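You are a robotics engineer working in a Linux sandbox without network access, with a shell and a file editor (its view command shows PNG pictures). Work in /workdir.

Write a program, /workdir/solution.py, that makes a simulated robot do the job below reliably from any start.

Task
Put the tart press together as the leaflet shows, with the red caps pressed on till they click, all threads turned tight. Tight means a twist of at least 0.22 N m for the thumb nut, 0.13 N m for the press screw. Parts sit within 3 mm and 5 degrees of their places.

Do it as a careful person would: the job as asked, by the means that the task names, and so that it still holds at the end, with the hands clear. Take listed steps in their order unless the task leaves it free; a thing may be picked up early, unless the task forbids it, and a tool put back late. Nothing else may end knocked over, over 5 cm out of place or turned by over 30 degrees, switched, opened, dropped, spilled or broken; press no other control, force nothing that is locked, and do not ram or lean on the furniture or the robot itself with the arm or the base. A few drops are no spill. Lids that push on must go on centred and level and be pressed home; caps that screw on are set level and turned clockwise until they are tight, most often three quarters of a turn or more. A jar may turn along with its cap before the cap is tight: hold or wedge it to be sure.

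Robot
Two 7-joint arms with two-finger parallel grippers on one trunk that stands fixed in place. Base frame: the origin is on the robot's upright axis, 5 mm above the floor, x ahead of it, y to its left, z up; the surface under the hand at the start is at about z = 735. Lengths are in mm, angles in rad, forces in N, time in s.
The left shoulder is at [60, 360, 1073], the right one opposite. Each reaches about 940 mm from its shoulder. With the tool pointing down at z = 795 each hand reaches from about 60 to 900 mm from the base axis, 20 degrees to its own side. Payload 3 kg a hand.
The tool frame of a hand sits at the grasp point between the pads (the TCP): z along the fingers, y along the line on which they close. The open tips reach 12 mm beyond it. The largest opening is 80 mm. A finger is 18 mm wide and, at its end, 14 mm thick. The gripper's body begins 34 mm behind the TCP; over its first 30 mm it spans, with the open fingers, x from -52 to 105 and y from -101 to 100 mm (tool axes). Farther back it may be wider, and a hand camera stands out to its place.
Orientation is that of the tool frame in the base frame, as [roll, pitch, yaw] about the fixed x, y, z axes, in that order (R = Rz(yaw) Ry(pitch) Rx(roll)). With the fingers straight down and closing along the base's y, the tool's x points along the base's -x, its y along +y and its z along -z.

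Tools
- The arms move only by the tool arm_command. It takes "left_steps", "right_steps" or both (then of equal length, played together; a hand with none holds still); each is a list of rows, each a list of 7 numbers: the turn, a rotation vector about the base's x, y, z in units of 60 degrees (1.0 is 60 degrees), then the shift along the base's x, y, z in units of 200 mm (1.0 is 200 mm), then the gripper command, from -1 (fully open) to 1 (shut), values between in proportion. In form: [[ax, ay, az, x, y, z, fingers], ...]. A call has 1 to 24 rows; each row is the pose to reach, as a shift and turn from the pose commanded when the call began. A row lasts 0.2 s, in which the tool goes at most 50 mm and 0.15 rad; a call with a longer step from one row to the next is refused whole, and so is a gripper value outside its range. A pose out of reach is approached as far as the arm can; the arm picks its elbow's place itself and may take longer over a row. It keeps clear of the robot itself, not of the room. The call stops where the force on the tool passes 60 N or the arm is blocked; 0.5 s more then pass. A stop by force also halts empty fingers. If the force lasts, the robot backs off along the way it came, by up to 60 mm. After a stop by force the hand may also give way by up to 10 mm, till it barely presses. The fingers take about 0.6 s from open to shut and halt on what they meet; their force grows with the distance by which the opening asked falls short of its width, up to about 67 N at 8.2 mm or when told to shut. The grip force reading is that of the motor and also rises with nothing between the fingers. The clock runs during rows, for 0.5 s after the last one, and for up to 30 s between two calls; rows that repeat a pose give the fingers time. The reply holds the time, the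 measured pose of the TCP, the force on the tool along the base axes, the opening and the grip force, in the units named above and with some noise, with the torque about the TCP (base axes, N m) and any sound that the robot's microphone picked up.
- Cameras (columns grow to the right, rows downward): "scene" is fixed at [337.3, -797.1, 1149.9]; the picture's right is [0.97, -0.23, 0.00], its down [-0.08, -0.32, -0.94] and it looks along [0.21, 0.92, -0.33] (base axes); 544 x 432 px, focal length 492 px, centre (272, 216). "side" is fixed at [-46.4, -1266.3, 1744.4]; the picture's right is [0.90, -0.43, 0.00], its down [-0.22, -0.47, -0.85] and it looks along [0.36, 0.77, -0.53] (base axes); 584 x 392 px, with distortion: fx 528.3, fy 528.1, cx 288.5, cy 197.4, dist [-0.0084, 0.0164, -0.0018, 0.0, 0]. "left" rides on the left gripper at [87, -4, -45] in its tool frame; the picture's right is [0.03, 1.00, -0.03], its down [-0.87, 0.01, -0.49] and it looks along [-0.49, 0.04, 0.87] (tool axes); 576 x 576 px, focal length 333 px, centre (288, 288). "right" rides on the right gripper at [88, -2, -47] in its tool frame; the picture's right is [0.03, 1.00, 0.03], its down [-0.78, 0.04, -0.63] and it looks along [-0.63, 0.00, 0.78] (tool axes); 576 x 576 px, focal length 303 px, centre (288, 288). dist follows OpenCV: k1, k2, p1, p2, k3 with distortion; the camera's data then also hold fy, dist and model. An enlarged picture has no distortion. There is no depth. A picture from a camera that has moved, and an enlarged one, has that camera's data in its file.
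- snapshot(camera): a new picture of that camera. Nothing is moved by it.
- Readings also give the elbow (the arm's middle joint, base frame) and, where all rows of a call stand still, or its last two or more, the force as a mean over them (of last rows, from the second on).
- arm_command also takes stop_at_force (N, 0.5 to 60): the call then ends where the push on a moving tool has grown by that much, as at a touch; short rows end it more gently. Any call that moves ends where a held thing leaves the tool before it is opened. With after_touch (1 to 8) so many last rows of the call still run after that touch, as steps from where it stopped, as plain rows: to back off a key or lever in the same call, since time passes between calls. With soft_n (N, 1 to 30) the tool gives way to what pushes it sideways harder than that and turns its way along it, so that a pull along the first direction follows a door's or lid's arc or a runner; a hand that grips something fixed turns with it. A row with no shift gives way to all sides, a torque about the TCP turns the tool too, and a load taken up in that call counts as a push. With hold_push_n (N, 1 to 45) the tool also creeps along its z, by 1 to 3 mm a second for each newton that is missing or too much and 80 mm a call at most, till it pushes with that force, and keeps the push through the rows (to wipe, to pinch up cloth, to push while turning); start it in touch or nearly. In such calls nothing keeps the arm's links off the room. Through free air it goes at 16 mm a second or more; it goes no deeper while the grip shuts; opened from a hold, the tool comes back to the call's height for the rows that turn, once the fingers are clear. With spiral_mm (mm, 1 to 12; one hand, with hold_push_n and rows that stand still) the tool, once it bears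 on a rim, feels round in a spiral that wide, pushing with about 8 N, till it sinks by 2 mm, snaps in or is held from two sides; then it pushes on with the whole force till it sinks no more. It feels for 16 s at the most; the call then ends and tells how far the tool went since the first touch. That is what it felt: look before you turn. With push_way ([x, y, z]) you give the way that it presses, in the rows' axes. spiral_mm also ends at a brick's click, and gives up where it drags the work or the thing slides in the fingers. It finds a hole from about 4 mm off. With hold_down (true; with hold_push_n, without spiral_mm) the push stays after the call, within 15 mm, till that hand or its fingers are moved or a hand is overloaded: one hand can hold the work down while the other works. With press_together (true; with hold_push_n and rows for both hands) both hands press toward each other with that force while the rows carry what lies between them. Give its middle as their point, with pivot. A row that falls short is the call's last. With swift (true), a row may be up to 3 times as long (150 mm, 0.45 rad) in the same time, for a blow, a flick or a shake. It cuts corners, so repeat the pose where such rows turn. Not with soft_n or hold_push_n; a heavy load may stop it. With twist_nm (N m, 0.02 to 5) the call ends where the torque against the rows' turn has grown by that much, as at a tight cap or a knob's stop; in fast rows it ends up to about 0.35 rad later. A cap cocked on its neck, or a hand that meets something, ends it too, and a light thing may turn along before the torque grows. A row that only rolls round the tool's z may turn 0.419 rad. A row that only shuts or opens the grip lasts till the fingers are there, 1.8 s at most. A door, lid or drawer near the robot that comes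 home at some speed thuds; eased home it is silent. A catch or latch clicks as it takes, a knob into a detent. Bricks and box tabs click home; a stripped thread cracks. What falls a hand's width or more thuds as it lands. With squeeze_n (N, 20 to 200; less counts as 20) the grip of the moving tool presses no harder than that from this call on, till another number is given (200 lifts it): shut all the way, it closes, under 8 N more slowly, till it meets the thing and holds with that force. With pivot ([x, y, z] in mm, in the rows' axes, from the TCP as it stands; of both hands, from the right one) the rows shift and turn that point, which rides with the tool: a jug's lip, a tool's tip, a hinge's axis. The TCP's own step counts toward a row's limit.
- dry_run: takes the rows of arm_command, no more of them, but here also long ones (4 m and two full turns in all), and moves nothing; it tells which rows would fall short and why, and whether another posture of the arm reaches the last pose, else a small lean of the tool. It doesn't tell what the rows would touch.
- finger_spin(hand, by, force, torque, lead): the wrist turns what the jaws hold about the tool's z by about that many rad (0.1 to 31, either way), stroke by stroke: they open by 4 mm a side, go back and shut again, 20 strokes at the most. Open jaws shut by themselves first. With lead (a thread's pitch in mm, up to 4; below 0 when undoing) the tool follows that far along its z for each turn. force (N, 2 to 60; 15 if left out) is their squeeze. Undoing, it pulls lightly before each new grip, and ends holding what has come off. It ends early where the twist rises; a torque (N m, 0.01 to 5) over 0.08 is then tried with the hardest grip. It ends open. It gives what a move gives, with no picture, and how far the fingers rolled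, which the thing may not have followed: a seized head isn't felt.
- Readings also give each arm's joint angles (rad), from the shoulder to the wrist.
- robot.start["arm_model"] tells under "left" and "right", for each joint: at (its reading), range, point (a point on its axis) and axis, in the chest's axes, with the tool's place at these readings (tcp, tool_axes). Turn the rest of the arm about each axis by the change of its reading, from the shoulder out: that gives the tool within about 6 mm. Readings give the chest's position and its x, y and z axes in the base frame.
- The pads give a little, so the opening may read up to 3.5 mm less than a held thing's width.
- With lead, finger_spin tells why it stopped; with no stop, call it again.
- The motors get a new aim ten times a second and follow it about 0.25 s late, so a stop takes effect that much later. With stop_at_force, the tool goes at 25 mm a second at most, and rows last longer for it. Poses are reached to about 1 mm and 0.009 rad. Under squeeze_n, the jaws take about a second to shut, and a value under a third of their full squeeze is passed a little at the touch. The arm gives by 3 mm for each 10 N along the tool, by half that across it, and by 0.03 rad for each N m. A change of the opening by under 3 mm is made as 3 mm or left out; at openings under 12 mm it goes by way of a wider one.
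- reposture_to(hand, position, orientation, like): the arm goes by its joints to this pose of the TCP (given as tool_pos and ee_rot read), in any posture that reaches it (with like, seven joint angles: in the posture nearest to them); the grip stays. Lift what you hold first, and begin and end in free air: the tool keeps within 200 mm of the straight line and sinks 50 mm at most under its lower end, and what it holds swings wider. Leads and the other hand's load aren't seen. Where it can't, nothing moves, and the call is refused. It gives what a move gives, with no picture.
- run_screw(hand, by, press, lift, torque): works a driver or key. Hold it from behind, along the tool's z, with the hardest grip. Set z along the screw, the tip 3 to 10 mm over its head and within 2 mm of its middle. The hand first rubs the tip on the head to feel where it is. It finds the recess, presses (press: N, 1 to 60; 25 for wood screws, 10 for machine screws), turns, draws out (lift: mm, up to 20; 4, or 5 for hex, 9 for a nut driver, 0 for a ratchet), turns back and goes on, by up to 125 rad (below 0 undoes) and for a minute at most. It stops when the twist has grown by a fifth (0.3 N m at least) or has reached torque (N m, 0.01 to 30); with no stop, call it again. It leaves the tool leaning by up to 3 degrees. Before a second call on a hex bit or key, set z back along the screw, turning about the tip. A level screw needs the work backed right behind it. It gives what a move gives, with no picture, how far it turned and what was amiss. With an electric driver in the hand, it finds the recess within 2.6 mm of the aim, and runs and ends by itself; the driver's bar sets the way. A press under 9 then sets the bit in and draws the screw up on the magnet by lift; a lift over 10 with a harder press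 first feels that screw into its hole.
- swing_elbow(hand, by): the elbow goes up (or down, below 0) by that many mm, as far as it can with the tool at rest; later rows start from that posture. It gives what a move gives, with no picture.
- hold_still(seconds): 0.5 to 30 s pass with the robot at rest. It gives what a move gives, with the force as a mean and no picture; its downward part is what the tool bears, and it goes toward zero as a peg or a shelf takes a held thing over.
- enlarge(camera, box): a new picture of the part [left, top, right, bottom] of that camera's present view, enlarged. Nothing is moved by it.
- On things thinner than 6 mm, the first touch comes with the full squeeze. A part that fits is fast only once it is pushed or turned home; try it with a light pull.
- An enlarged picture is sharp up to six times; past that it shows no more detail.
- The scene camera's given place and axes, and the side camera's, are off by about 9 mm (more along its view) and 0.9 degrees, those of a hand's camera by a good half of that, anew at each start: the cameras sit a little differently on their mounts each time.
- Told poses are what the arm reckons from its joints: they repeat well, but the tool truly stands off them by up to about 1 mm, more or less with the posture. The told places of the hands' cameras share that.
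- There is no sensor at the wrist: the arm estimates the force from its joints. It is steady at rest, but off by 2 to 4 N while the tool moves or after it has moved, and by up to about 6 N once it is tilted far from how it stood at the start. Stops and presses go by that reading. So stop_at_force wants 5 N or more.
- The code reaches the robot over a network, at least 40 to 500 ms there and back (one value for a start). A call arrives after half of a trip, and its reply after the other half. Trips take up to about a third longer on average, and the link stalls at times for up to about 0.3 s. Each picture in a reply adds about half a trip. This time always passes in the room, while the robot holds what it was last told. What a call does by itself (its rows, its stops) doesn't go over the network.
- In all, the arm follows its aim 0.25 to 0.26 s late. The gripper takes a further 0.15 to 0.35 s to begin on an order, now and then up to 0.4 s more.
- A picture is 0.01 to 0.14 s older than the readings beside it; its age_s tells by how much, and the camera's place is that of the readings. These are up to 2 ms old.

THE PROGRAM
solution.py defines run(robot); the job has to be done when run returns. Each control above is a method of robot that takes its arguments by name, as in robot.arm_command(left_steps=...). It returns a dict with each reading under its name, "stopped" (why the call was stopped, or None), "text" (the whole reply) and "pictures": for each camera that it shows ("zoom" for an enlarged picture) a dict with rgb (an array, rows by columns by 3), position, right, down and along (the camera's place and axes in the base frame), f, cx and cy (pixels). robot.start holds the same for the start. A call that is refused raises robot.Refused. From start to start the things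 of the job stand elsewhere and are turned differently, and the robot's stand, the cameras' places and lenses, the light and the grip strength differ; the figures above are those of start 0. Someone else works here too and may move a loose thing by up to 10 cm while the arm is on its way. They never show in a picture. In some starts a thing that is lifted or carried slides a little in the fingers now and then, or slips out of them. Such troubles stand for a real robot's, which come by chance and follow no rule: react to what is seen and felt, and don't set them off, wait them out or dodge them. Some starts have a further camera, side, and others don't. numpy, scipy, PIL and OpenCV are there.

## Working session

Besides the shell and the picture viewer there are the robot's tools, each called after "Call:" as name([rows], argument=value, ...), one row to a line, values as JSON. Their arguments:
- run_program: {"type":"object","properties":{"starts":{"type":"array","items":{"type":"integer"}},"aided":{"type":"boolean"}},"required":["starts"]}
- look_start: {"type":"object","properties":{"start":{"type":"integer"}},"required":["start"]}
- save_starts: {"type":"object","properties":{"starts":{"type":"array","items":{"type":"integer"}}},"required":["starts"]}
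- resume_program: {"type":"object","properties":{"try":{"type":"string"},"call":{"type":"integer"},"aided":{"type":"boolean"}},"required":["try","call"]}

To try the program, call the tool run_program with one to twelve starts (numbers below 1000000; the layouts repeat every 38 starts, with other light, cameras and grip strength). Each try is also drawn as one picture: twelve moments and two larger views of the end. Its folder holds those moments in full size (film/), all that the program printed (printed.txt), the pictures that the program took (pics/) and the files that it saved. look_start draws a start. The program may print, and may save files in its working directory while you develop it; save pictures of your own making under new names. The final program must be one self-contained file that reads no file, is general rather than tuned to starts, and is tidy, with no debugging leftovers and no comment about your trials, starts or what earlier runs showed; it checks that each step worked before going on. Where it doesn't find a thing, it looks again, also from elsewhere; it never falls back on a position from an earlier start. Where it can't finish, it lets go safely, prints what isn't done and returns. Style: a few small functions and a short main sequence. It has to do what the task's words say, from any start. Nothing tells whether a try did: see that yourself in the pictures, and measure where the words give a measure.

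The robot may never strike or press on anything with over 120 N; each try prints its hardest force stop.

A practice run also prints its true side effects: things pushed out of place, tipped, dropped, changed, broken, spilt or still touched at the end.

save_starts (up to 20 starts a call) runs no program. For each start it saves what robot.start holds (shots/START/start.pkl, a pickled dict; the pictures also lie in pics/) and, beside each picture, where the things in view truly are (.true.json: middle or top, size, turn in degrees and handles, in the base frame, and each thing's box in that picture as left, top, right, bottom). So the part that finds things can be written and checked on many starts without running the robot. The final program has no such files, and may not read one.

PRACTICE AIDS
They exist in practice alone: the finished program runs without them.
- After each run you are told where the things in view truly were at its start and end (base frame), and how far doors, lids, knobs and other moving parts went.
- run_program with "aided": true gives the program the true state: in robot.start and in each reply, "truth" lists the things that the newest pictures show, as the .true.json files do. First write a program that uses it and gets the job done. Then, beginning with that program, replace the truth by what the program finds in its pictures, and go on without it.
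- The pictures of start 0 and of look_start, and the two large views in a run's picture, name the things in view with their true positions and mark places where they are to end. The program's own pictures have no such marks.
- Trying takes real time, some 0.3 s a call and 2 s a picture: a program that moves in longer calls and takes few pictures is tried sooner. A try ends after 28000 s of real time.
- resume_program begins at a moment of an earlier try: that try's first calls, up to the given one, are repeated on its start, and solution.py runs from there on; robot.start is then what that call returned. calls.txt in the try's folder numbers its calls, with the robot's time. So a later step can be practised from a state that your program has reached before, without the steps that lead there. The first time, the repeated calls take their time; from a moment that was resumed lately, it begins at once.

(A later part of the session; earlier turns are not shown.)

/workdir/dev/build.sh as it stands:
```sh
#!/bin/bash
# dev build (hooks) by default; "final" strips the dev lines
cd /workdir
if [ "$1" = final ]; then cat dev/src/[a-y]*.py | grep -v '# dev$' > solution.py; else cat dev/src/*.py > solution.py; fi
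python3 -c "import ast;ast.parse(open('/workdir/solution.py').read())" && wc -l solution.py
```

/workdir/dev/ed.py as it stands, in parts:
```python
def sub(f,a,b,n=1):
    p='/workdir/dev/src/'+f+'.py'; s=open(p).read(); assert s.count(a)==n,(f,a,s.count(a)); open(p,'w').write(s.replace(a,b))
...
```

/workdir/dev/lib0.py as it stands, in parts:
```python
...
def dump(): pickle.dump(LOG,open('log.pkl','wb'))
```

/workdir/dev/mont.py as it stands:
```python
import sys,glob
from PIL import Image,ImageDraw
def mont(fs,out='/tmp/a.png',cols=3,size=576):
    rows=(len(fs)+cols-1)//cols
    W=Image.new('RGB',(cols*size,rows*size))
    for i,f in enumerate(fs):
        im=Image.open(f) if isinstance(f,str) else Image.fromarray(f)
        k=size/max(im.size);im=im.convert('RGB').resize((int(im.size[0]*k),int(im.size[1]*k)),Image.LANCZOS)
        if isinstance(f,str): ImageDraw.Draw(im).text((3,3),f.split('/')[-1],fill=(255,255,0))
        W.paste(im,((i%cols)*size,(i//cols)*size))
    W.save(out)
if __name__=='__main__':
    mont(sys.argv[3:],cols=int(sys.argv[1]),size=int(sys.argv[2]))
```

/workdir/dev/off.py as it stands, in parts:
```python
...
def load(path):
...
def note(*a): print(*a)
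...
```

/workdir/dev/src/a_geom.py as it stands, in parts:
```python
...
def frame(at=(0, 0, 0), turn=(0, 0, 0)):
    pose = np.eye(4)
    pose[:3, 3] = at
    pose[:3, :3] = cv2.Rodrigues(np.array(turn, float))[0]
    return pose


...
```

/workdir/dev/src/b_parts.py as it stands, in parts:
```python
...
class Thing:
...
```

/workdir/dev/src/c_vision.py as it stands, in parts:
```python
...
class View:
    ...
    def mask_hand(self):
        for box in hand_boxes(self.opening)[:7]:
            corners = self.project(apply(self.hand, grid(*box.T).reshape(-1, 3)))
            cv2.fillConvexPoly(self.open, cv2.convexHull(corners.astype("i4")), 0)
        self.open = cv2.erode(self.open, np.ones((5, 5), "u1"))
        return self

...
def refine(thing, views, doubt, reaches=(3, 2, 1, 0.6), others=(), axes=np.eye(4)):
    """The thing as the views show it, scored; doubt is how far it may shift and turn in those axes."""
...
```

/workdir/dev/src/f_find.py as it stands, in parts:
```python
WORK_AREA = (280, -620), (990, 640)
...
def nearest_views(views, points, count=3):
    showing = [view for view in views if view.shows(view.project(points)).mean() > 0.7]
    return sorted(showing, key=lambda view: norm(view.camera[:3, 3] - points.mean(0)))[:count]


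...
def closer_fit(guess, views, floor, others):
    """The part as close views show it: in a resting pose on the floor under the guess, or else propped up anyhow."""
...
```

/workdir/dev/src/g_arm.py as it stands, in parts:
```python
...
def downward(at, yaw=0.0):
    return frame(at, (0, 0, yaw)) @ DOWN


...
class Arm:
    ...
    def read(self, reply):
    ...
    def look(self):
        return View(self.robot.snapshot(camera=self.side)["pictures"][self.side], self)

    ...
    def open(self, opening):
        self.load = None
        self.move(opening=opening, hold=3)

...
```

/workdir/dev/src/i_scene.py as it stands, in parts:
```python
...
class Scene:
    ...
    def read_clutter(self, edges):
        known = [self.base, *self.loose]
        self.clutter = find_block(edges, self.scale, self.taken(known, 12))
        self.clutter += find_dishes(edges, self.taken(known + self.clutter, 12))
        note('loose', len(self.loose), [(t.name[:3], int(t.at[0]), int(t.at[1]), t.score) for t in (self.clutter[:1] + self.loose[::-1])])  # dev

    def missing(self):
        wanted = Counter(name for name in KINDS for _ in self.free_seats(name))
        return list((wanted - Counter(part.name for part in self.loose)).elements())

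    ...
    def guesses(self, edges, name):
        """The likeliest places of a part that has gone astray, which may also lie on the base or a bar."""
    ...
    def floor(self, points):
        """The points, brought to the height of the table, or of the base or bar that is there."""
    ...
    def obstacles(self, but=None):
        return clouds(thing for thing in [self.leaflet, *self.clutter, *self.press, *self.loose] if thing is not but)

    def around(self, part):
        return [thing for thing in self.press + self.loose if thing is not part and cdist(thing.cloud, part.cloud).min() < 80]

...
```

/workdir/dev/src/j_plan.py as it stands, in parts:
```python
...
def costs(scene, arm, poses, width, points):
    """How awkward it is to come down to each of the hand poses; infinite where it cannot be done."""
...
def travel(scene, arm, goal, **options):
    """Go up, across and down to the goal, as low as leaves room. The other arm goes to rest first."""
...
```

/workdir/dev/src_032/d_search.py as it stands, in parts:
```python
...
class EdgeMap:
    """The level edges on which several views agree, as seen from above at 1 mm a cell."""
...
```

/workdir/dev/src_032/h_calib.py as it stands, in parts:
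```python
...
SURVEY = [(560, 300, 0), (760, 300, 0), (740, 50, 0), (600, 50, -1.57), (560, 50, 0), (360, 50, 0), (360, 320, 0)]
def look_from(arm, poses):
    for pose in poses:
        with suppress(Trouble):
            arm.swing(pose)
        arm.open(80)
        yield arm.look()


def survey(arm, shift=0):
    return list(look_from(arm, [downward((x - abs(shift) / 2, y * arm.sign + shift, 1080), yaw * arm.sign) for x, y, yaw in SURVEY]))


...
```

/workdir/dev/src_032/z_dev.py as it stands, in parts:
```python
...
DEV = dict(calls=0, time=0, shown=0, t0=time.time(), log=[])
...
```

```bash
cd /workdir && cat dev/src/k_work.py dev/src/z_dev.py; cat dev/off.py; cat dev/t8.py; cat dev/ed.py; cat dev/sum.sh
```

```text
# ---------------------------------------------------------------- looking at a part

def sight_loose(scene, view, part):
    """The part on the table as the view shows it, near the place where it is thought to be."""
    others, lies = scene.around(part), bool(part.shape.boxes) or abs(part.pose[2, 2]) < 0.97
    swings = np.array((0, -3, 3, -6, 6) if lies else (0,)) / norm(part.cloud - part.middle, axis=1).max()
    guesses = [best_shift(part.put(frame(part.middle, (0, 0, swing)) @ frame(-part.middle) @ part.pose @ yawed(roll)),
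                          [view], level_shifts(8, 1), 1, others) for swing, roll in product(swings, part.shape.rolls)]
    seen = best(refine(guess, [view], (3, 3, 0.5, 0, 0, 0.05 * lies), (1.5, 1, 0.6), others)
                for guess in sorted(guesses, key=lambda guess: -guess.score)[:4])
    note('  loose', part.name, seen.at - part.at, seen.score); show(view, seen)  # dev
    if seen.score < 0.3:
        raise Trouble(f"the {part.name} is not where it was")
    return seen


def sight_held(view, held):
    """The part in the hand's frame, as the view shows it: where it was, or where it has slid to."""
    def refined(thing):
        return refine(thing, [view], (1, 0.3, 1, 0.003, 0.03, 0.003), (2, 1.2, 0.7), axes=view.hand)

    slides = grid(spread(-9, 9, 1), [0], spread(-4, 12, 1)).reshape(-1, 3) @ view.hand[:3, :3].T
    kept = refined(held.put(view.hand @ held.pose))
    slid = best(refined(best_shift(held.put(view.hand @ pitched(lean) @ held.pose), [view], slides)) for lean in (-0.15, 0, 0.15))
    seen = slid if slid.score > kept.score + 0.1 else kept
    note('  held', held.name, (inv(view.hand) @ seen.pose)[:3, 3] - held.at, turn_of(inv(view.hand) @ seen.pose @ inv(held.pose)) * 1000, kept.score, slid.score, 'SLID' * (seen is slid)); show(view, seen)  # dev
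    if seen.score < 0.22:
        raise Trouble(f"the {held.name} is not between the fingers")
    return seen.put(inv(view.hand) @ seen.pose)


def sight_seated(scene, job):
    """The part that was set in last, as it is now, in the frame of its seat."""
    view, (*others, part) = job.arm.look().mask_hand(), scene.press
    scene.sight_base(view)
    kind, seat = KINDS[part.name], scene.seat_for(job)
    part.pose[:3, 3] = seat[:3, 3]
    heights = spread(-3, (kind.entry - kind.level) * scene.scale, 1)[:, None] * (0, 0, 1)
    seen = best(refine(best_shift(part.put(part.pose @ yawed(roll)), [view], heights, 1, others),
                       [view], (0.5, 0.5, 3, 0.02, 0.02, 0.01), (2, 1.2, 0.7), others) for roll in part.shape.rolls)
    note('  seated', part.name, (inv(seat) @ seen.pose)[:3, 3], seen.pose[:2, 2] * 1000, seen.score); show(view, seen)  # dev
    scene.placed[-1] = seen.put(inv(scene.base.pose) @ seen.pose)
    if seen.score < 0.3:
        scene.placed, scene.pending = scene.placed[:-1], None
        raise Trouble(f"the {part.name} is not in its place")
    return seen.put(inv(seat) @ seen.pose)


# ---------------------------------------------------------------- handling loose parts

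def approach(scene, job):
    """Look at the part from above and lower the open hand to it. Returns the part as seen."""
    arm, part = job.arm, job.part
    travel(scene, arm, rise(70) @ job.take, opening=job.width + SLACK, hold=2)
    seen = sight_loose(scene, arm.look().mask_hand(), part)
    turn = np.angle(np.vdot(*(complex(*thing.pose[:2, 2 * (not part.shape.boxes)]) for thing in (part, seen))) + 1e-3)
    pose = frame(seen.at, (0, 0, turn)) @ frame(-part.at) @ job.take
    arm.go(rise(25) @ pose)
    if arm.land(pose, 8, 5) and (arm.pose - pose)[2, 3] > 1.5:
        raise Trouble(f"something is in the way of the {part.name}")
    return seen


def take_hold(scene, job):
    """Grip the part. Returns it in the hand's frame."""
    arm, seen = job.arm, approach(scene, job)
    held = sight_held(arm.look().mask_hand(), seen.put(inv(arm.pose) @ seen.pose))
    arm.grip(KINDS[held.name].squeeze)
    note('  gripped', arm.opening - job.width, arm.force)  # dev
    if abs(arm.opening + 1 - job.width) > 4:
        raise Trouble(f"the fingers missed the {held.name}")
    return held


def pick(scene, job):
    job.arm.load = take_hold(scene, job)
    scene.loose.remove(job.part)
    job.arm.go(rise(40) @ job.arm.aim, step=20)


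def let_go(job):
    job.arm.open(job.width + SLACK)
    job.arm.go(rise(60) @ job.arm.aim, step=20, hold=2)


def hand_for(place, held, near):
    """The hand's pose, near the given one, that brings the held part to the place."""
    turn = turn_of(inv(place) @ near @ held.pose)[2]
    return place @ yawed(np.pi * round(turn / np.pi) if held.shape.boxes else turn) @ inv(held.pose)


def set_down(scene, job, pose):
    """Put the held part on the table, with the hand at about that pose."""
    arm, part = job.arm, job.part.put(pose @ inv(job.take) @ job.part.pose)
    travel(scene, arm, rise(50) @ pose, hold=2)
    pose = hand_for(part.pose, sight_held(arm.look().mask_hand(), arm.load), pose)
    arm.go(rise(20) @ pose)
    if arm.land(rise(-4) @ pose) and (arm.pose - pose)[2, 3] > 12:
        raise Trouble(f"there is no room for the {part.name}")
    note('  set down', (arm.pose - pose)[:3, 3])  # dev
    let_go(job)
    scene.loose.append(sight_loose(scene, arm.look().mask_hand(), part))


def relocate(scene, job):
    pick(scene, job)
    set_down(scene, job, job.leave)


def slide(scene, job):
    """Drag or push a bar over the table."""
    arm, shift = job.arm, job.leave @ inv(job.take)
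    if job.action == "drag":
        take_hold(scene, job)
    else:
        approach(scene, job)
        arm.move(frame(RUN_UP * unit((job.leave - job.take)[:3, 3])) @ arm.aim, step=3)
    arm.move(shift @ arm.aim, step=5, stop_at_force=20)
    note('  slid', (arm.pose - job.leave)[:3, 3], arm.force)  # dev
    let_go(job)
    job.part.pose = shift @ job.part.pose
    job.part.pose = sight_loose(scene, arm.look().mask_hand(), job.part).pose


# ---------------------------------------------------------------- building the press

NUDGES = np.vstack([np.zeros((2, 3)), circle(0, 1, 0, 6)[0], circle(0, 2, 0, 10)[0]])
PRESSES = (35, 45, 52)  # N
TORQUE_MARGIN = 0.3     # N m; the arm only estimates its torque


def hover(scene, job):
    """Bring the held part over its seat. Returns the pose of the hand with the part at home."""
    arm, kind = job.arm, KINDS[job.part.name]
    over = rise((kind.entry - kind.level) * scene.scale + 3)
    travel(scene, arm, rise(22) @ over @ hand_for(scene.seat_for(job), arm.load, job.leave), hold=3)
    view = arm.look().mask_hand()
    arm.load = sight_held(view, arm.load)
    if not job.part.shape.boxes:
        scene.sight_base(view, [arm.load.put(view.hand @ arm.load.pose)])
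    home = hand_for(scene.seat_for(job), arm.load, job.leave)
    arm.go(over @ home, step=15, hold=3)
    return home


def start_thread(arm, axis):
    """Turn the held part into its thread under a light push. Returns whether it then withstands a light pull."""
    start = rise(-2) @ arm.aim
    arm.move(*(axis @ yawed(-turn) @ inv(axis) @ start for turn in spread(0, FIRST_TURN, 0.1)))
    turned = arm.pose
    arm.feel(rise(9) @ arm.aim, 7, 1.5)
    holds = (arm.pose - turned)[2, 3] < 4
    note('  thread', (turned - start)[2, 3] - 2, (arm.pose - turned)[2, 3], arm.force)  # dev
    return holds


def insert(scene, job, home, nudges):
    """Lower the held part into its place by touch; where it meets a rim, try beside. Returns whether it went in."""
    arm, kind, fall = job.arm, KINDS[job.part.name], drop(scene, job.part.name)
    for nudge in nudges:
        goal = frame(nudge * kind.play) @ home
        arm.move(rise((arm.aim - home)[2, 3]) @ goal)
        arm.feel(rise(fall or -4) @ goal)
        note('  down', job.part.name, nudge[:2], (arm.pose - home)[:3, 3] - (0, 0, fall), arm.force)  # dev
        if ((arm.pose - home)[2, 3] < max(fall, kind.proud * scene.scale) + 3.5
                and (not kind.lead or start_thread(arm, goal @ arm.load.pose))):
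            return True
        arm.move(rise(3) @ arm.aim)
    return False


def mount(scene, job):
    arm = job.arm
    if job.part.shape.boxes:        # a bar in the hand hides the base
        travel(scene, arm, rise(100) @ job.leave, hold=3)
        scene.sight_base(arm.look().mask_hand())
    pick(scene, job)
    arm.clicked = False
    if not any(insert(scene, job, hover(scene, job), nudges) for nudges in (NUDGES[:2], NUDGES)):
        raise Trouble(f"the {job.part.name} does not go in")
    scene.placed.append(arm.load.put(inv(scene.base.pose) @ arm.pose @ arm.load.pose))
    scene.pending = job
    let_go(job)


def press_home(scene, job):
    """Press on the part with the fingertips: astride its post and leaning clear of it, if it is on one."""
    arm, top, points = job.arm, rise(job.part.shape.height), scene.obstacles()
    lean, opening = (0.72, 16) if KINDS[job.part.name].seats == POSTS else (0, 0)
    ways = np.array([tips_on(top @ turn, lean) for turn in ROUND])
    high = points[points[:, 2] > (scene.seat_for(job) @ top)[2, 3] + 10]
    way = ways[costs(scene, arm, scene.seat_for(job) @ ways, opening, high).argmin()]
    travel(scene, arm, rise(65) @ scene.seat_for(job) @ way, opening=2 * opening, hold=4)
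    scene.sight_base(arm.look().mask_hand())
    home = scene.seat_for(job) @ way
    arm.go(rise(14) @ home, step=15)
    arm.move(opening=opening, hold=3)
    arm.feel(home)
    for force in PRESSES:
        arm.feel(rise(-28) @ arm.aim, force, 1.3)
        note('  pressed', job.part.name, force, (arm.pose - home)[:3, 3], arm.force)  # dev
        if arm.clicked or job.part.name != "cap" and (arm.pose - home)[2, 3] < 1:
            break
        arm.move(rise(2) @ arm.aim)
    arm.go(rise(65) @ home, step=15, opening=60, hold=3)


def tighten(scene, job, height):
    """Turn the part down from that height over its seat, till it withstands the torque."""
    arm, kind, points = job.arm, KINDS[job.part.name], scene.obstacles()
    ways = scene.seat_for(job) @ np.array(ROUND) @ grip_on(scene, job.part.name, 0)
    far = points[norm(points[:, :2] - ways[0, :2, 3], axis=1) > 40]
    home = ways[swept(costs(scene, arm, ways, job.width, far), np.pi).argmin()]
    lead, torque = kind.lead * scene.scale, kind.tight + TORQUE_MARGIN
    travel(scene, arm, rise(height + 30) @ home, opening=job.width + 2 * SLACK)
    for _ in range(16):
        arm.go(rise(height) @ home, step=15)
        rolled, stopped = arm.spin(min(30 / kind.lead, 12), lead, torque)
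        note('  spin', height, rolled, stopped, (arm.pose - home)[:3, 3], arm.torque)  # dev
        height = max(height - lead * rolled / 2 / np.pi, 0)
        arm.open(job.width + 2 * SLACK)
        arm.go(rise(height) @ home @ yawed(np.pi / 2))
        if stopped or height < 2:
            tight = arm.twist(torque, job.width)
            note('  twist', tight, turn_of(inv(home) @ arm.pose)[2] - np.pi / 2, arm.torque, arm.force, str(DEV['last']['stopped'])[:50])  # dev
            arm.open(job.width + 2 * SLACK)
            if tight:
                return arm.go(rise(60) @ arm.aim, hold=2)
    raise Trouble(f"the {job.part.name} does not get tight")


def is_home(part):
    return norm(part.at) < 2.5 and part.pose[2, 2] > np.cos(np.radians(4))


def settle(scene, job):
    """Press or turn home the part that was set in last, and see that it is there."""
    kind, part = KINDS[job.part.name], sight_seated(scene, job)
    if kind.proud and part.at[2] < kind.proud + 6:
        if kind.lead:
            tighten(scene, job, part.at[2])
        else:
            press_home(scene, job)
        if part.name == "cap" and not job.arm.clicked:
            raise Trouble("the cap did not click")
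        if not is_home(sight_seated(scene, job)):
            raise Trouble(f"the {part.name} is not right down")
    elif not is_home(part):
        scene.loose.append(scene.press[-1])         # to be taken out and set in anew
        scene.placed.pop()
    scene.pending = None


ACTIONS = {"mount": mount, "move": relocate, "drag": slide, "push": slide}


def withdraw(scene, job):
    """After a trouble: put back what is still in the hand, let go, and bring the arm to rest."""
    arm = job.arm
    if arm.load and abs(arm.opening - job.width) < 6:
        with suppress(Trouble):
            set_down(scene, job, job.take)
    arm.open(max(arm.opening, job.width + SLACK))
    travel(scene, arm, arm.rest)


def attempt(action, scene, job):
    try:
        action(scene, job)
    except Trouble:
        note('  TROUBLE', traceback.format_exc().splitlines()[-1][-150:])  # dev
        withdraw(scene, job)
        raise


def add_parts(scene, name):
    """Add the parts of that name to the press. After a trouble, look the table over again from elsewhere."""
    shifts = [-25, 25, 0, -50, 10]
    for _ in range(16):
        keep(scene, name)  # dev
        try:
            if scene.pending:
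                travel(scene, scene.pending.arm, rise(100) @ scene.pending.leave, hold=2)
            else:
                job = next_job(scene, name)
                note(job.action, job.part.name, job.arm.side, job.cost, job.part.at, job.take[:3, 0], job.leave[:3, 3], job.leave[:3, 0])  # dev
                attempt(ACTIONS[job.action], scene, job)
            if scene.pending:
                attempt(settle, scene, scene.pending)
            if not scene.free_seats(name):
                return
        except Trouble as trouble:
            if not shifts:
                raise
            print(f"Looking again: {trouble}.")
            scene.look_again(shifts.pop(0))
    raise Trouble(f"the {name} could not be brought into its place")


def run(robot):
    todo, scene = list(KINDS), None
    try:
        scene = Scene([Arm(robot, "left"), Arm(robot, "right")])
        todo = [name for name in todo if scene.free_seats(name) or scene.pending and scene.pending.part.name == name]  # dev
        while todo:
            add_parts(scene, todo[0])
            todo.pop(0)
        print("The tart press is put together.")
    except Trouble as trouble:
        print(f"Stopped: {trouble}. Not done: {', '.join(todo)}.")
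    for arm in scene.arms if scene else ():
        with suppress(Trouble):
            travel(scene, arm, arm.rest)


# ---- dev hooks
import pickle, os, time, traceback, io
np.set_printoptions(precision=2, suppress=True, linewidth=220)
DEV = dict(calls=0, time=0, shown=0, t0=time.time(), log=[])
def _fmt(x):
    if isinstance(x, (float, np.floating)): return f'{x:.2f}'
    if isinstance(x, (list, tuple)): return '(' + ' '.join(map(_fmt, x)) + ')'
    if isinstance(x, np.ndarray) and x.ndim == 1: return '[' + ' '.join(map(_fmt, x)) + ']'
    return str(x)
def note(*a):
    with open('notes.txt', 'a') as f: f.write(f"{DEV['calls']} " + ' '.join(map(_fmt, a)) + '\n')
def heard(reply):
    return {k: v for k, v in reply.items() if k not in DEV['keys'] and 'mean force' not in k and 'stops so far' not in k and 'as much as was asked' not in str(v)}
def show(view, *things):
    im = np.clip(np.exp(view.image) - 20, 0, 255).astype('u1')
    for t in things:
        for u in view.outline(t.shape, t.pose)[1]: cv2.circle(im, tuple((u * 16).round().astype(int)), 10, (255, 0, 255), -1, cv2.LINE_AA, 4)
    DEV['shown'] += 1
    cv2.imwrite(f"o{DEV['calls']:03d}_{DEV['shown']:03d}.jpg", im[..., ::-1])
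class _P(pickle.Pickler):
    def persistent_id(self, o):
        if isinstance(o, _Spy): return 'robot'
        if isinstance(o, type) and globals().get(o.__name__) is o and o.__module__ == Arm.__module__: return o.__name__
class _U(pickle.Unpickler):
    def persistent_load(self, n): return DEV.get('robot') if n == 'robot' else globals()[n]
def keep(state, name=''):
    note('== keep', name, 'sim', DEV['time'], 'real', time.time() - DEV['t0'])
    with open(f"s{DEV['calls']:03d}.pkl", 'wb') as f: _P(f).dump(state)
def restore(path): return _U(open(path, 'rb')).load()
class _Spy:
    def __init__(s, robot): s.r = robot; s.start = robot.start; s.Refused = robot.Refused
    def __getattr__(s, n):
        def call(**k):
            DEV['calls'] += 1
            r = getattr(s.r, n)(**k)
            DEV['time'] = r.get('time_s', DEV['time']); DEV['truth'] = r.get('truth', DEV.get('truth'))
            if 'time_s' in r:
                DEV['last'] = r
                if heard(r): note('   *', n, heard(r))
            return r
        return call
_look = Arm.look
def _logged_look(self):
    pic = self.robot.snapshot(camera=self.side)['pictures'][self.side]
    DEV['log'].append(dict(pic, rgb=cv2.imencode('.png', pic['rgb'])[1], tag=DEV['calls'], p=self.pose[:3, 3], R=self.pose[:3, :3], w=self.opening, side=self.side, mount=self.mount, truth=DEV.get('truth')))
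    return View(pic, self)
Arm.look = _logged_look
_run, _Scene = run, Scene
def run(robot):
    DEV['robot'] = spy = _Spy(robot)
    DEV['keys'] = set(robot.start) | {'stopped', 'text', 'pictures', 'truth'} | {f"{s} joints allow a turn about the tool's z of" for s in ('left', 'right')}
    DEV['keys'] = {k for k in DEV['keys'] if 'sound' not in k and 'heard' not in k}
    if robot.start.get('time_s', 1) > 0:
        path = open('/workdir/dev/resume.txt').read().strip(); old = restore(path); DEV['calls'] = int(path.split('/s')[-1][:-4])
        def init(self, arms):
            self.__dict__.update(old.__dict__); arms[:] = old.arms
        Scene.__init__ = init
    try:
        if os.path.exists('/workdir/dev/exp.py'): exec(open('/workdir/dev/exp.py').read(), globals())
        _run(spy)
    except Exception:
        note('\n'.join(l for l in traceback.format_exc().splitlines()[4:] if '^^' not in l and '~~' not in l)); print(traceback.format_exc()[-100:])
    note('== end sim', DEV['time'], 'real', time.time() - DEV['t0'])
    pickle.dump(DEV['log'], open('log.pkl', 'wb'))
# offline helpers: load sources and logged pictures
import glob,pickle,types,sys,time,numpy as np,cv2
sys.path.insert(0,'/workdir/dev')
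from mont import mont
np.set_printoptions(precision=2,suppress=True,linewidth=200)
for f in sorted(glob.glob('/workdir/dev/src/[a-y]*.py')): exec(compile(open(f).read(),f,'exec'))
def load(path):
    L=pickle.load(open(path,'rb'));arms={s:types.SimpleNamespace(side=s,mount=np.eye(4),sign=1 if s=='left' else -1) for s in('left','right')};V=[];truth=None
    for l in L:
        if not isinstance(l,dict): truth=l;continue
        a=arms[l['side']];a.pose=np.eye(4);a.pose[:3,:3]=l['R'];a.pose[:3,3]=l['p'];a.opening=l['w']
        if 'mount' in l: a.mount=l['mount']
        
        if l['rgb'].ndim<3: l['rgb']=cv2.imdecode(l['rgb'],1)
        v=View(l,a);v.rgb=l['rgb'];v.tag=l['tag'];V.append(v)
    return V,arms,truth
def overlay(v,things,others=()):
    im=v.rgb.copy()
    for t in things:
        for u in v.outline(t.shape,t.pose,others)[1]: cv2.circle(im,tuple((u*16).round().astype(int)),12,(255,0,255),-1,cv2.LINE_AA,4)
    return im
NAMES={'press die':'die','fluted tart tin':'tin','press plunger':'plunger','stop sleeve':'sleeve','guide bush':'bush','ram bar':'ram bar','thrust pad':'pad','press bridge':'bridge','plunger cap':'cap','thumb nut':'nut'}
def views_of(run,st):
    import json,re
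    start=pickle.load(open(f'/workdir/shots/{st}/start.pkl','rb')); robot=types.SimpleNamespace(start=start)
    arms={s:Arm(robot,s) for s in('left','right')}; off={s:inv(View(start['pictures'][s],a).told)@a.pose for s,a in arms.items()}; cal={}
    for l in open(run+'/notes.txt'):
        if ' cal ' in l: cal[l.split()[2]]=np.array([float(x) for x in re.findall(r'-?\d+\.\d+',l)])/[1,1,1,1e3,1e3,1e3,1,1,1,1e3,1e3]
    V=[]
    for f in sorted(glob.glob(run+'/pics/*.json')):
        n,side=f.split('/')[-1][:-5].split('_')
        if int(n)==0 or side not in arms: continue
        pic=json.load(open(f)); pic['rgb']=cv2.imread(f[:-4]+'png')[...,::-1].copy(); a=arms[side]; a.mount=frame(cal[side][:3],cal[side][3:6])
        v=View(pic,a); v.hand=v.told@off[side]; v.rgb=pic['rgb']; v.tag=int(n); V.append(v.mask_hand())
    return V,(cal['left']+cal['right'])/2
def survey_of(st):
    if st not in (0,1,3,5,6,8,10,11):
        V,n=views_of(glob.glob(f'/workdir/runs/01[67]_start{st}')[0],st)
        return V[:7]+V[10:17],frame(n[6:9],(0,0,n[9])),n[10],None
    M=pickle.load(open('/workdir/dev/cal.pkl','rb'))
    V,arms,truth=load(f'/workdir/runs/008_start{st}/log.pkl')
    for s in arms: arms[s].mount=frame(M[st,s][:3],M[st,s][3:6])
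    n=(M[st,'left']+M[st,'right'])/2
    return [v.mask_hand() for v in V[:7]+V[8:15]],frame(n[6:9],(0,0,n[9])),n[10],truth

def note(*a): print(*a)
def show(*a): pass
class _U(pickle.Unpickler):
    def persistent_load(self, n): return None if n == 'robot' else globals()[n]
def restore(path): return _U(open(path, 'rb')).load()
class _P(pickle.Pickler):
    def persistent_id(self, o):
        if isinstance(o, type) and globals().get(o.__name__) is o and o.__module__ == Arm.__module__: return o.__name__
def scene_of(st):
    import os
    path=f'/workdir/dev/scene{st}.pkl'
    if os.path.exists(path): return restore(path)
    views,pose,scale,truth=survey_of(st)
    robot=types.SimpleNamespace(start=pickle.load(open(f'/workdir/shots/{st}/start.pkl','rb')))
    self=Scene.__new__(Scene); self.arms=[Arm(robot,s) for s in('left','right')]
    for a in self.arms: a.robot=None; a.pose=a.aim=a.rest
    self.loose,self.placed,self.scale,self.snags,self.pending=[],[],scale,[],None
    self.shapes = {name: shape.scaled(self.scale) for name, shape in SHAPES.items()}
    self.base = Thing("base", self.shapes["base"], pose); self.table = pose[2,3] - PLATE * self.scale
    edges = EdgeMap(views, self.table, *WORK_AREA)
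    self.wall, self.leaflet = find_wall(views, self.table), find_leaflet(edges, self.scale)
    self.read_table(edges)
    _P(open(path,'wb')).dump(self)
    return self
def topview(sc,extra=(),k=0.5):
    im=np.full((int(800*k),int(1300*k),3),255,'u1')
    def px(p): return np.c_[(680-p[:,1])*k,(1050-p[:,0])*k].astype(int)
    for u in px(clouds(sc.clutter)): cv2.circle(im,tuple(u),1,(255,150,0),-1)
    for t,c in [(sc.leaflet,(200,200,200))]+[(t,(0,150,0)) for t in sc.press]+[(t,(0,0,255)) for t in sc.loose]+[(t,(255,0,0)) for t in extra]:
        for u in px(t.cloud): cv2.circle(im,tuple(u),1,c,-1)
    for t in sc.loose: cv2.putText(im,t.name[:3],tuple(px(t.at[None])[0]+(6,-6)),0,0.35,(0,0,0))
    cv2.line(im,*map(tuple,px(apply(sc.wall,np.array([[-400,0,0],[400,0,0.]])))),(0,0,0))
    return im
def why(sc,arm,pose,width,but=None):
    boxes=hand_boxes(width+SLACK); out=[]; balls=arm.links.balls(arm.links.solve([pose])[0])[0]
    for t in [sc.leaflet,*sc.press,*sc.loose,*sc.clutter]:
        if t is but or not len(t.cloud): continue
        near=apply(inv(pose),t.cloud)[:,None]
        g=np.maximum(boxes[:,0]-near,near-boxes[:,1]); g=(norm(np.maximum(g,0),axis=2)+np.minimum(g.max(2),0)).min(0)
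        if cdist(balls,t.cloud).min()<66: out.append(f'{t.name}/ball{cdist(balls,t.cloud).min(1).argmin()}:{cdist(balls,t.cloud).min()-62:.0f}')
        out+=[f"{t.name}/{'pad f2 f3 pad f2 f3 palm body back cam boom wrist'.split()[k]}:{g[k]:.0f}" for k in np.where(g<4)[0]]
    return f'strain {arm.links.solve([pose,rise(120)@pose])[1]} '+' '.join(out)

def built_to(sc,upto):
    for name in list(KINDS)[:list(KINDS).index(upto)]:
        sc.loose=[p for p in sc.loose if p.name!=name]
        for x in sc.free_seats(name): sc.placed.append(Thing(name,sc.shapes[name],inv(sc.base.pose)@sc.seat(name,x)))
    return sc
def ortho(V,level,low=(280,-620),high=(990,640),k=1.0):
    cells=grid(np.arange(high[0],low[0],-1/k),np.arange(high[1],low[1],-1/k),[level])[:,:,0].astype('f4'); bw=np.zeros(cells.shape[:2]); im=np.zeros(cells.shape,'u1')
    for v in V:
        px=v.project(cells); w=sample(v.open,px)/norm(cells-v.camera[:3,3],axis=2); m=w>bw; bw[m]=w[m]; im[m]=sample(v.rgb,px)[m]
    return im
def mark(im,things,high=(990,640),k=1.0,col=(255,0,255)):
    for t in things:
        u=((np.array(high)-t.cloud[:,:2])*k)[:,::-1].astype('i4'); cv2.polylines(im,[cv2.convexHull(u)],True,col,1)
        cv2.putText(im,f'{t.name[:3]}{np.degrees(np.arccos(t.pose[2,2].clip(-1,1))):.0f} {t.score:.2f}',(int(u[:,0].min()),int(u[:,1].min())-3),0,0.42,(255,255,255),1,cv2.LINE_AA)
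    return im
# search for dropped parts in the drop experiment (survey views only)
exec(open('/workdir/dev/off.py').read())
def note(*a): pass
for st in map(int,sys.argv[1:]):
    sc=restore(f'runs/033_start{st}/s064.pkl'); A=load(f'runs/033_start{st}/log.pkl')[0]; V=[v.mask_hand() for v in A[-14:]]
    sc.shapes={n:s.scaled(sc.scale) for n,s in SHAPES.items()}; sc.snags=[]
    sc.read_clutter(EdgeMap([v.mask_hand() for v in A[:7]+A[10:17]],sc.table,*WORK_AREA)); del A
    E=EdgeMap(V,sc.table,*WORK_AREA); S=[refine(p,nearest_views(V,p.cloud),(1,1,0,0,0,0),(1.5,1)).score for p in sc.loose]
    print(st,'there',' '.join(f'{p.name[:3]}{s:.2f}' for s,p in sorted(zip(S,sc.loose),key=lambda x:x[0])))
    sc.loose=[p for p,s in zip(sc.loose,S) if s>.3]; old=list(sc.loose); sec=[]
    for name in sc.missing():
        t0=time.time(); G=sc.guesses(E,name); print(' ',name,*[f'({g.middle[0]:.0f},{g.middle[1]:.0f}) {g.score:.2f}' for g in G],f'{time.time()-t0:.0f}s',flush=True); sc.loose.append(G[0]); sec+=G[1:]
    im=ortho(V,sc.table+10,(280,-520),(950,600)); mark(im,sc.loose[len(old):],(950,600)); cv2.imwrite(f'/tmp/d{st}.png',im[...,::-1]); _P(open(f'/workdir/dev/drop{st}.pkl','wb')).dump(sc)
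def sub(f,a,b,n=1):
    p='/workdir/dev/src/'+f+'.py'; s=open(p).read(); assert s.count(a)==n,(f,a,s.count(a)); open(p,'w').write(s.replace(a,b))
def cut(f,a,b,new):
    p='/workdir/dev/src/'+f+'.py'; s=open(p).read(); i=s.index(a); j=s.index(b,i) if b else len(s); open(p,'w').write(s[:i]+new+s[j:])
#!/bin/bash
# compact summary of the last run batch (or the given number)
cd /workdir; n=${1:-$(ls runs | tail -1 | cut -d_ -f1)}
for d in runs/${n}_start*; do echo "--- $d $(tail -1 $d/notes.txt)"; grep -E "TROUBLE|SLID|Error|File |  move |posture|heard.*(thud|crack)|passed its limit|^[0-9]+ (move|drag|push)" $d/notes.txt | cut -c1-${2:-110} | head -${3:-14}; grep "  down" $d/notes.txt | grep -v "\[0.00 0.00\]" | cut -c1-100 | head -4; done
```

```bash
cd /workdir && cat dev/exp_drop.py; cat > /tmp/x.py <<'E'
exec(open('/workdir/dev/off.py').read())
for st in (10,):
    A=load(f'runs/033_start{st}/log.pkl')[0]; V=A[-14:]; F=A[:7]+A[10:17]
    print([round(float(norm(a.told-b.told)),2) for a,b in zip(V,F)])
    ims=[]
    for k in (1,2,4,9):
        d=norm(V[k].image-F[k].image,axis=2); print(np.percentile(d,[50,90,99]))
        ims+= [V[k].rgb[...,::-1], np.dstack([(np.tanh(d**2*20)*255).astype('u1')]*3)]
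    cv2.imwrite('/tmp/a.png',cv2.resize(np.vstack([np.hstack(ims[0::2]),np.hstack(ims[1::2])]),None,fx=.75,fy=.75,interpolation=cv2.INTER_AREA))
E
python3 /tmp/x.py
```

```text
def _run(robot):
    scene = Scene([Arm(robot, "left"), Arm(robot, "right")]); keep(scene)
    rng = np.random.default_rng(int(scene.base.at[0] * 10))
    parts = [p for p in scene.loose if not p.shape.boxes and p.name != 'screw']; rng.shuffle(parts)
    for n, part in enumerate(parts[:13]):
        width, points = scene.width(part.name), scene.obstacles(part)
        takes = takes_on(scene, part, 24, (0.8,) if n % 3 else (0.2,))
        job = cheapest(Job('move', c.min(), arm, part, width, takes[c.argmin()]) for arm in scene.arms for c in [costs(scene, arm, takes, width, points)])
        if not job: continue
        try:
            pick(scene, job)
            tree = cKDTree(scene.obstacles()[:, :2]); spots = rng.uniform((430, -50), (720, 420), (12, 2)) * (1, job.arm.sign)
            at = spots[tree.query(spots)[0].argmax()] if n % 4 else apply(scene.base.pose, np.array([rng.uniform(-130, 130), rng.uniform(-35, 35), 0]))[:2]
            pose = frame((*at, scene.table + (130 if n % 4 else 200)), (0, 0, -0.4 * job.arm.sign)) @ pitched(-0.8 if n % 4 else 0) @ DOWN
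            if not np.isfinite(costs(scene, job.arm, [pose], 70, scene.obstacles())[0]): pose = rise(80) @ pose
            travel(scene, job.arm, pose); job.arm.open(80); note('dropped', part.name, at)
            scene.clutter = np.vstack([scene.clutter, [[*at, scene.table + 20]]])
        except Trouble as t:
            note('skip', t); job.arm.open(80)
    for arm in scene.arms: travel(scene, arm, arm.rest)
    keep(scene)
    for shift in (-25, 25):
        for arm in scene.arms:
            survey(arm, shift); arm.swing(arm.rest)
[28.4, 27.91, 28.0, 27.6, 27.37, 28.09, 27.82, 27.34, 27.79, 27.37, 27.52, 27.64, 28.18, 28.36]
[0.12 1.04 2.95]
[0.14 1.21 3.33]
[0.25 1.22 2.85]
[0.19 1.23 3.19]
```

View /tmp/a.png

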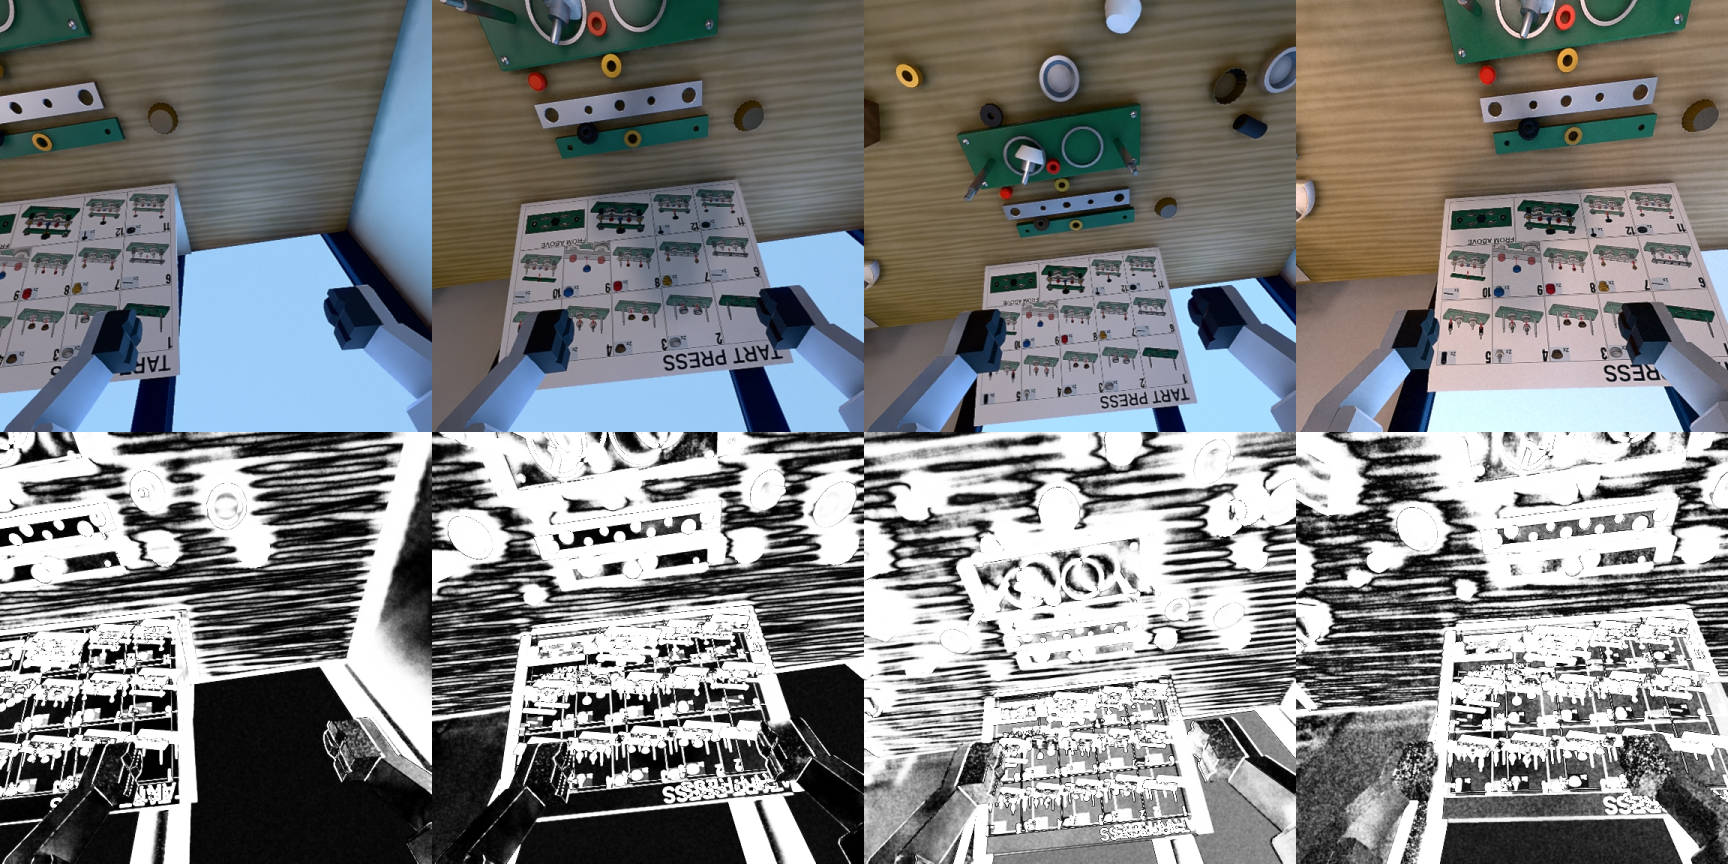

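```bash
cd /workdir
python3 - <<'E'
exec(open('dev/ed.py').read())
sub('k_work','''# ---------------------------------------------------------------- handling loose parts
''','''def views_round(scene, place):
    """Close views of a place, from as many of four sides as one arm can get to."""
    poses = np.array([downward(place + (0, 0, height), yaw) @ frame((x, y, 0)) for yaw, height, y, x in
                      product(np.arange(4) * np.pi / 2, (110, 170, 230), (0, -60, 60), (0, -50, 50, 100))])
    possible = {arm: costs(scene, arm, poses, 80, scene.obstacles()).reshape(4, -1) < 1.7 for arm in scene.arms}
    arm = max(possible, key=lambda arm: (possible[arm].any(1).sum(), possible[arm].sum()))
    for side, good in zip(np.split(poses, 4), possible[arm]):
        if good.any():
            travel(scene, arm, side[good][0], opening=80, hold=2)
            yield arm.look().mask_hand()


def look_again(scene, shift):
    """Survey the table anew: strike off the parts that are gone, and look closely where the missing ones may be."""
    for arm in scene.arms:
        travel(scene, arm, arm.rest)
    edges = EdgeMap([view.mask_hand() for arm in scene.arms for view in survey(arm, shift)], scene.table, *WORK_AREA)
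    scene.loose = [part for part in scene.loose
                   if refine(part, nearest_views(edges.views, part.cloud), (1, 1, 0, 0, 0, 0), (1.5, 1)).score > 0.3]
    for name in scene.missing():
        for guess in scene.guesses(edges, name):
            seen = closer_fit(guess, list(views_round(scene, guess.middle)), scene.floor(guess.middle), scene.around(guess))
            if seen.score > 0.45:
                scene.loose.append(seen)
                break
    scene.read_clutter(edges)


# ---------------------------------------------------------------- handling loose parts
''')
sub('k_work','scene.look_again(shifts.pop(0))','look_again(scene, shifts.pop(0))')
s=open('dev/exp_drop.py').read()
s=s.replace("scene.clutter = np.vstack([scene.clutter, [[*at, scene.table + 20]]])","scene.clutter.append(Thing('x', SimpleNamespace(cloud=np.array([[*at, scene.table + 20]])), np.eye(4)))")
s=s[:s.index("    for shift in (-25, 25):")]+'''    seen = {}
    for arm in scene.arms:
        for v in look_from(arm, [downward((x, y * arm.sign, 1080), yaw * arm.sign) for x, y, yaw in SURVEY]):
            for t in DEV['truth']: seen[t['name'], tuple(np.round(np.array(t.get('middle', t.get('top'))) / 10))] = t
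    pickle.dump(seen, open('seen.pkl', 'wb'))
    for (name, _), t in seen.items():
        at = np.array(t.get('middle', t.get('top')), float)
        if at[2] > scene.table - 10 and min(norm((p.middle - at)[:2]) for p in scene.loose) > 5:
            note('inspect', name, at)
            try: list(views_round(scene, at))
            except Trouble as t: note('skip', t)
'''
open('dev/exp_drop2.py','w').write(s)
E
python3 - <<'E'
import pickle
L=pickle.load(open('/workdir/runs/033_start10/log.pkl','rb')); print(L[-3]['truth'][:2])
E
```

```text
[{'name': 'press die', 'centre': [509.0, 386.0, 749.0], 'size': [56.0, 56.0, 19.0], 'yaw': -125.0, 'tilt': 0, 'foot_top_z': [739.0, 758.0]}, {'name': 'fluted tart tin', 'centre': [740.0, 252.0, 748.0], 'size': [49.0, 48.0, 18.0], 'yaw': 31.0, 'tilt': 180, 'foot_top_z': [739.0, 757.0]}]
```

```bash
cd /workdir && sed -i "s/t.get('middle', t.get('top'))/t['centre']/g" dev/exp_drop2.py && cp dev/exp_drop2.py dev/exp.py && dev/build.sh && df -h . | tail -1
```

```text
1571 solution.py
/dev/vda        252G  4.8G   77G   6% /
```

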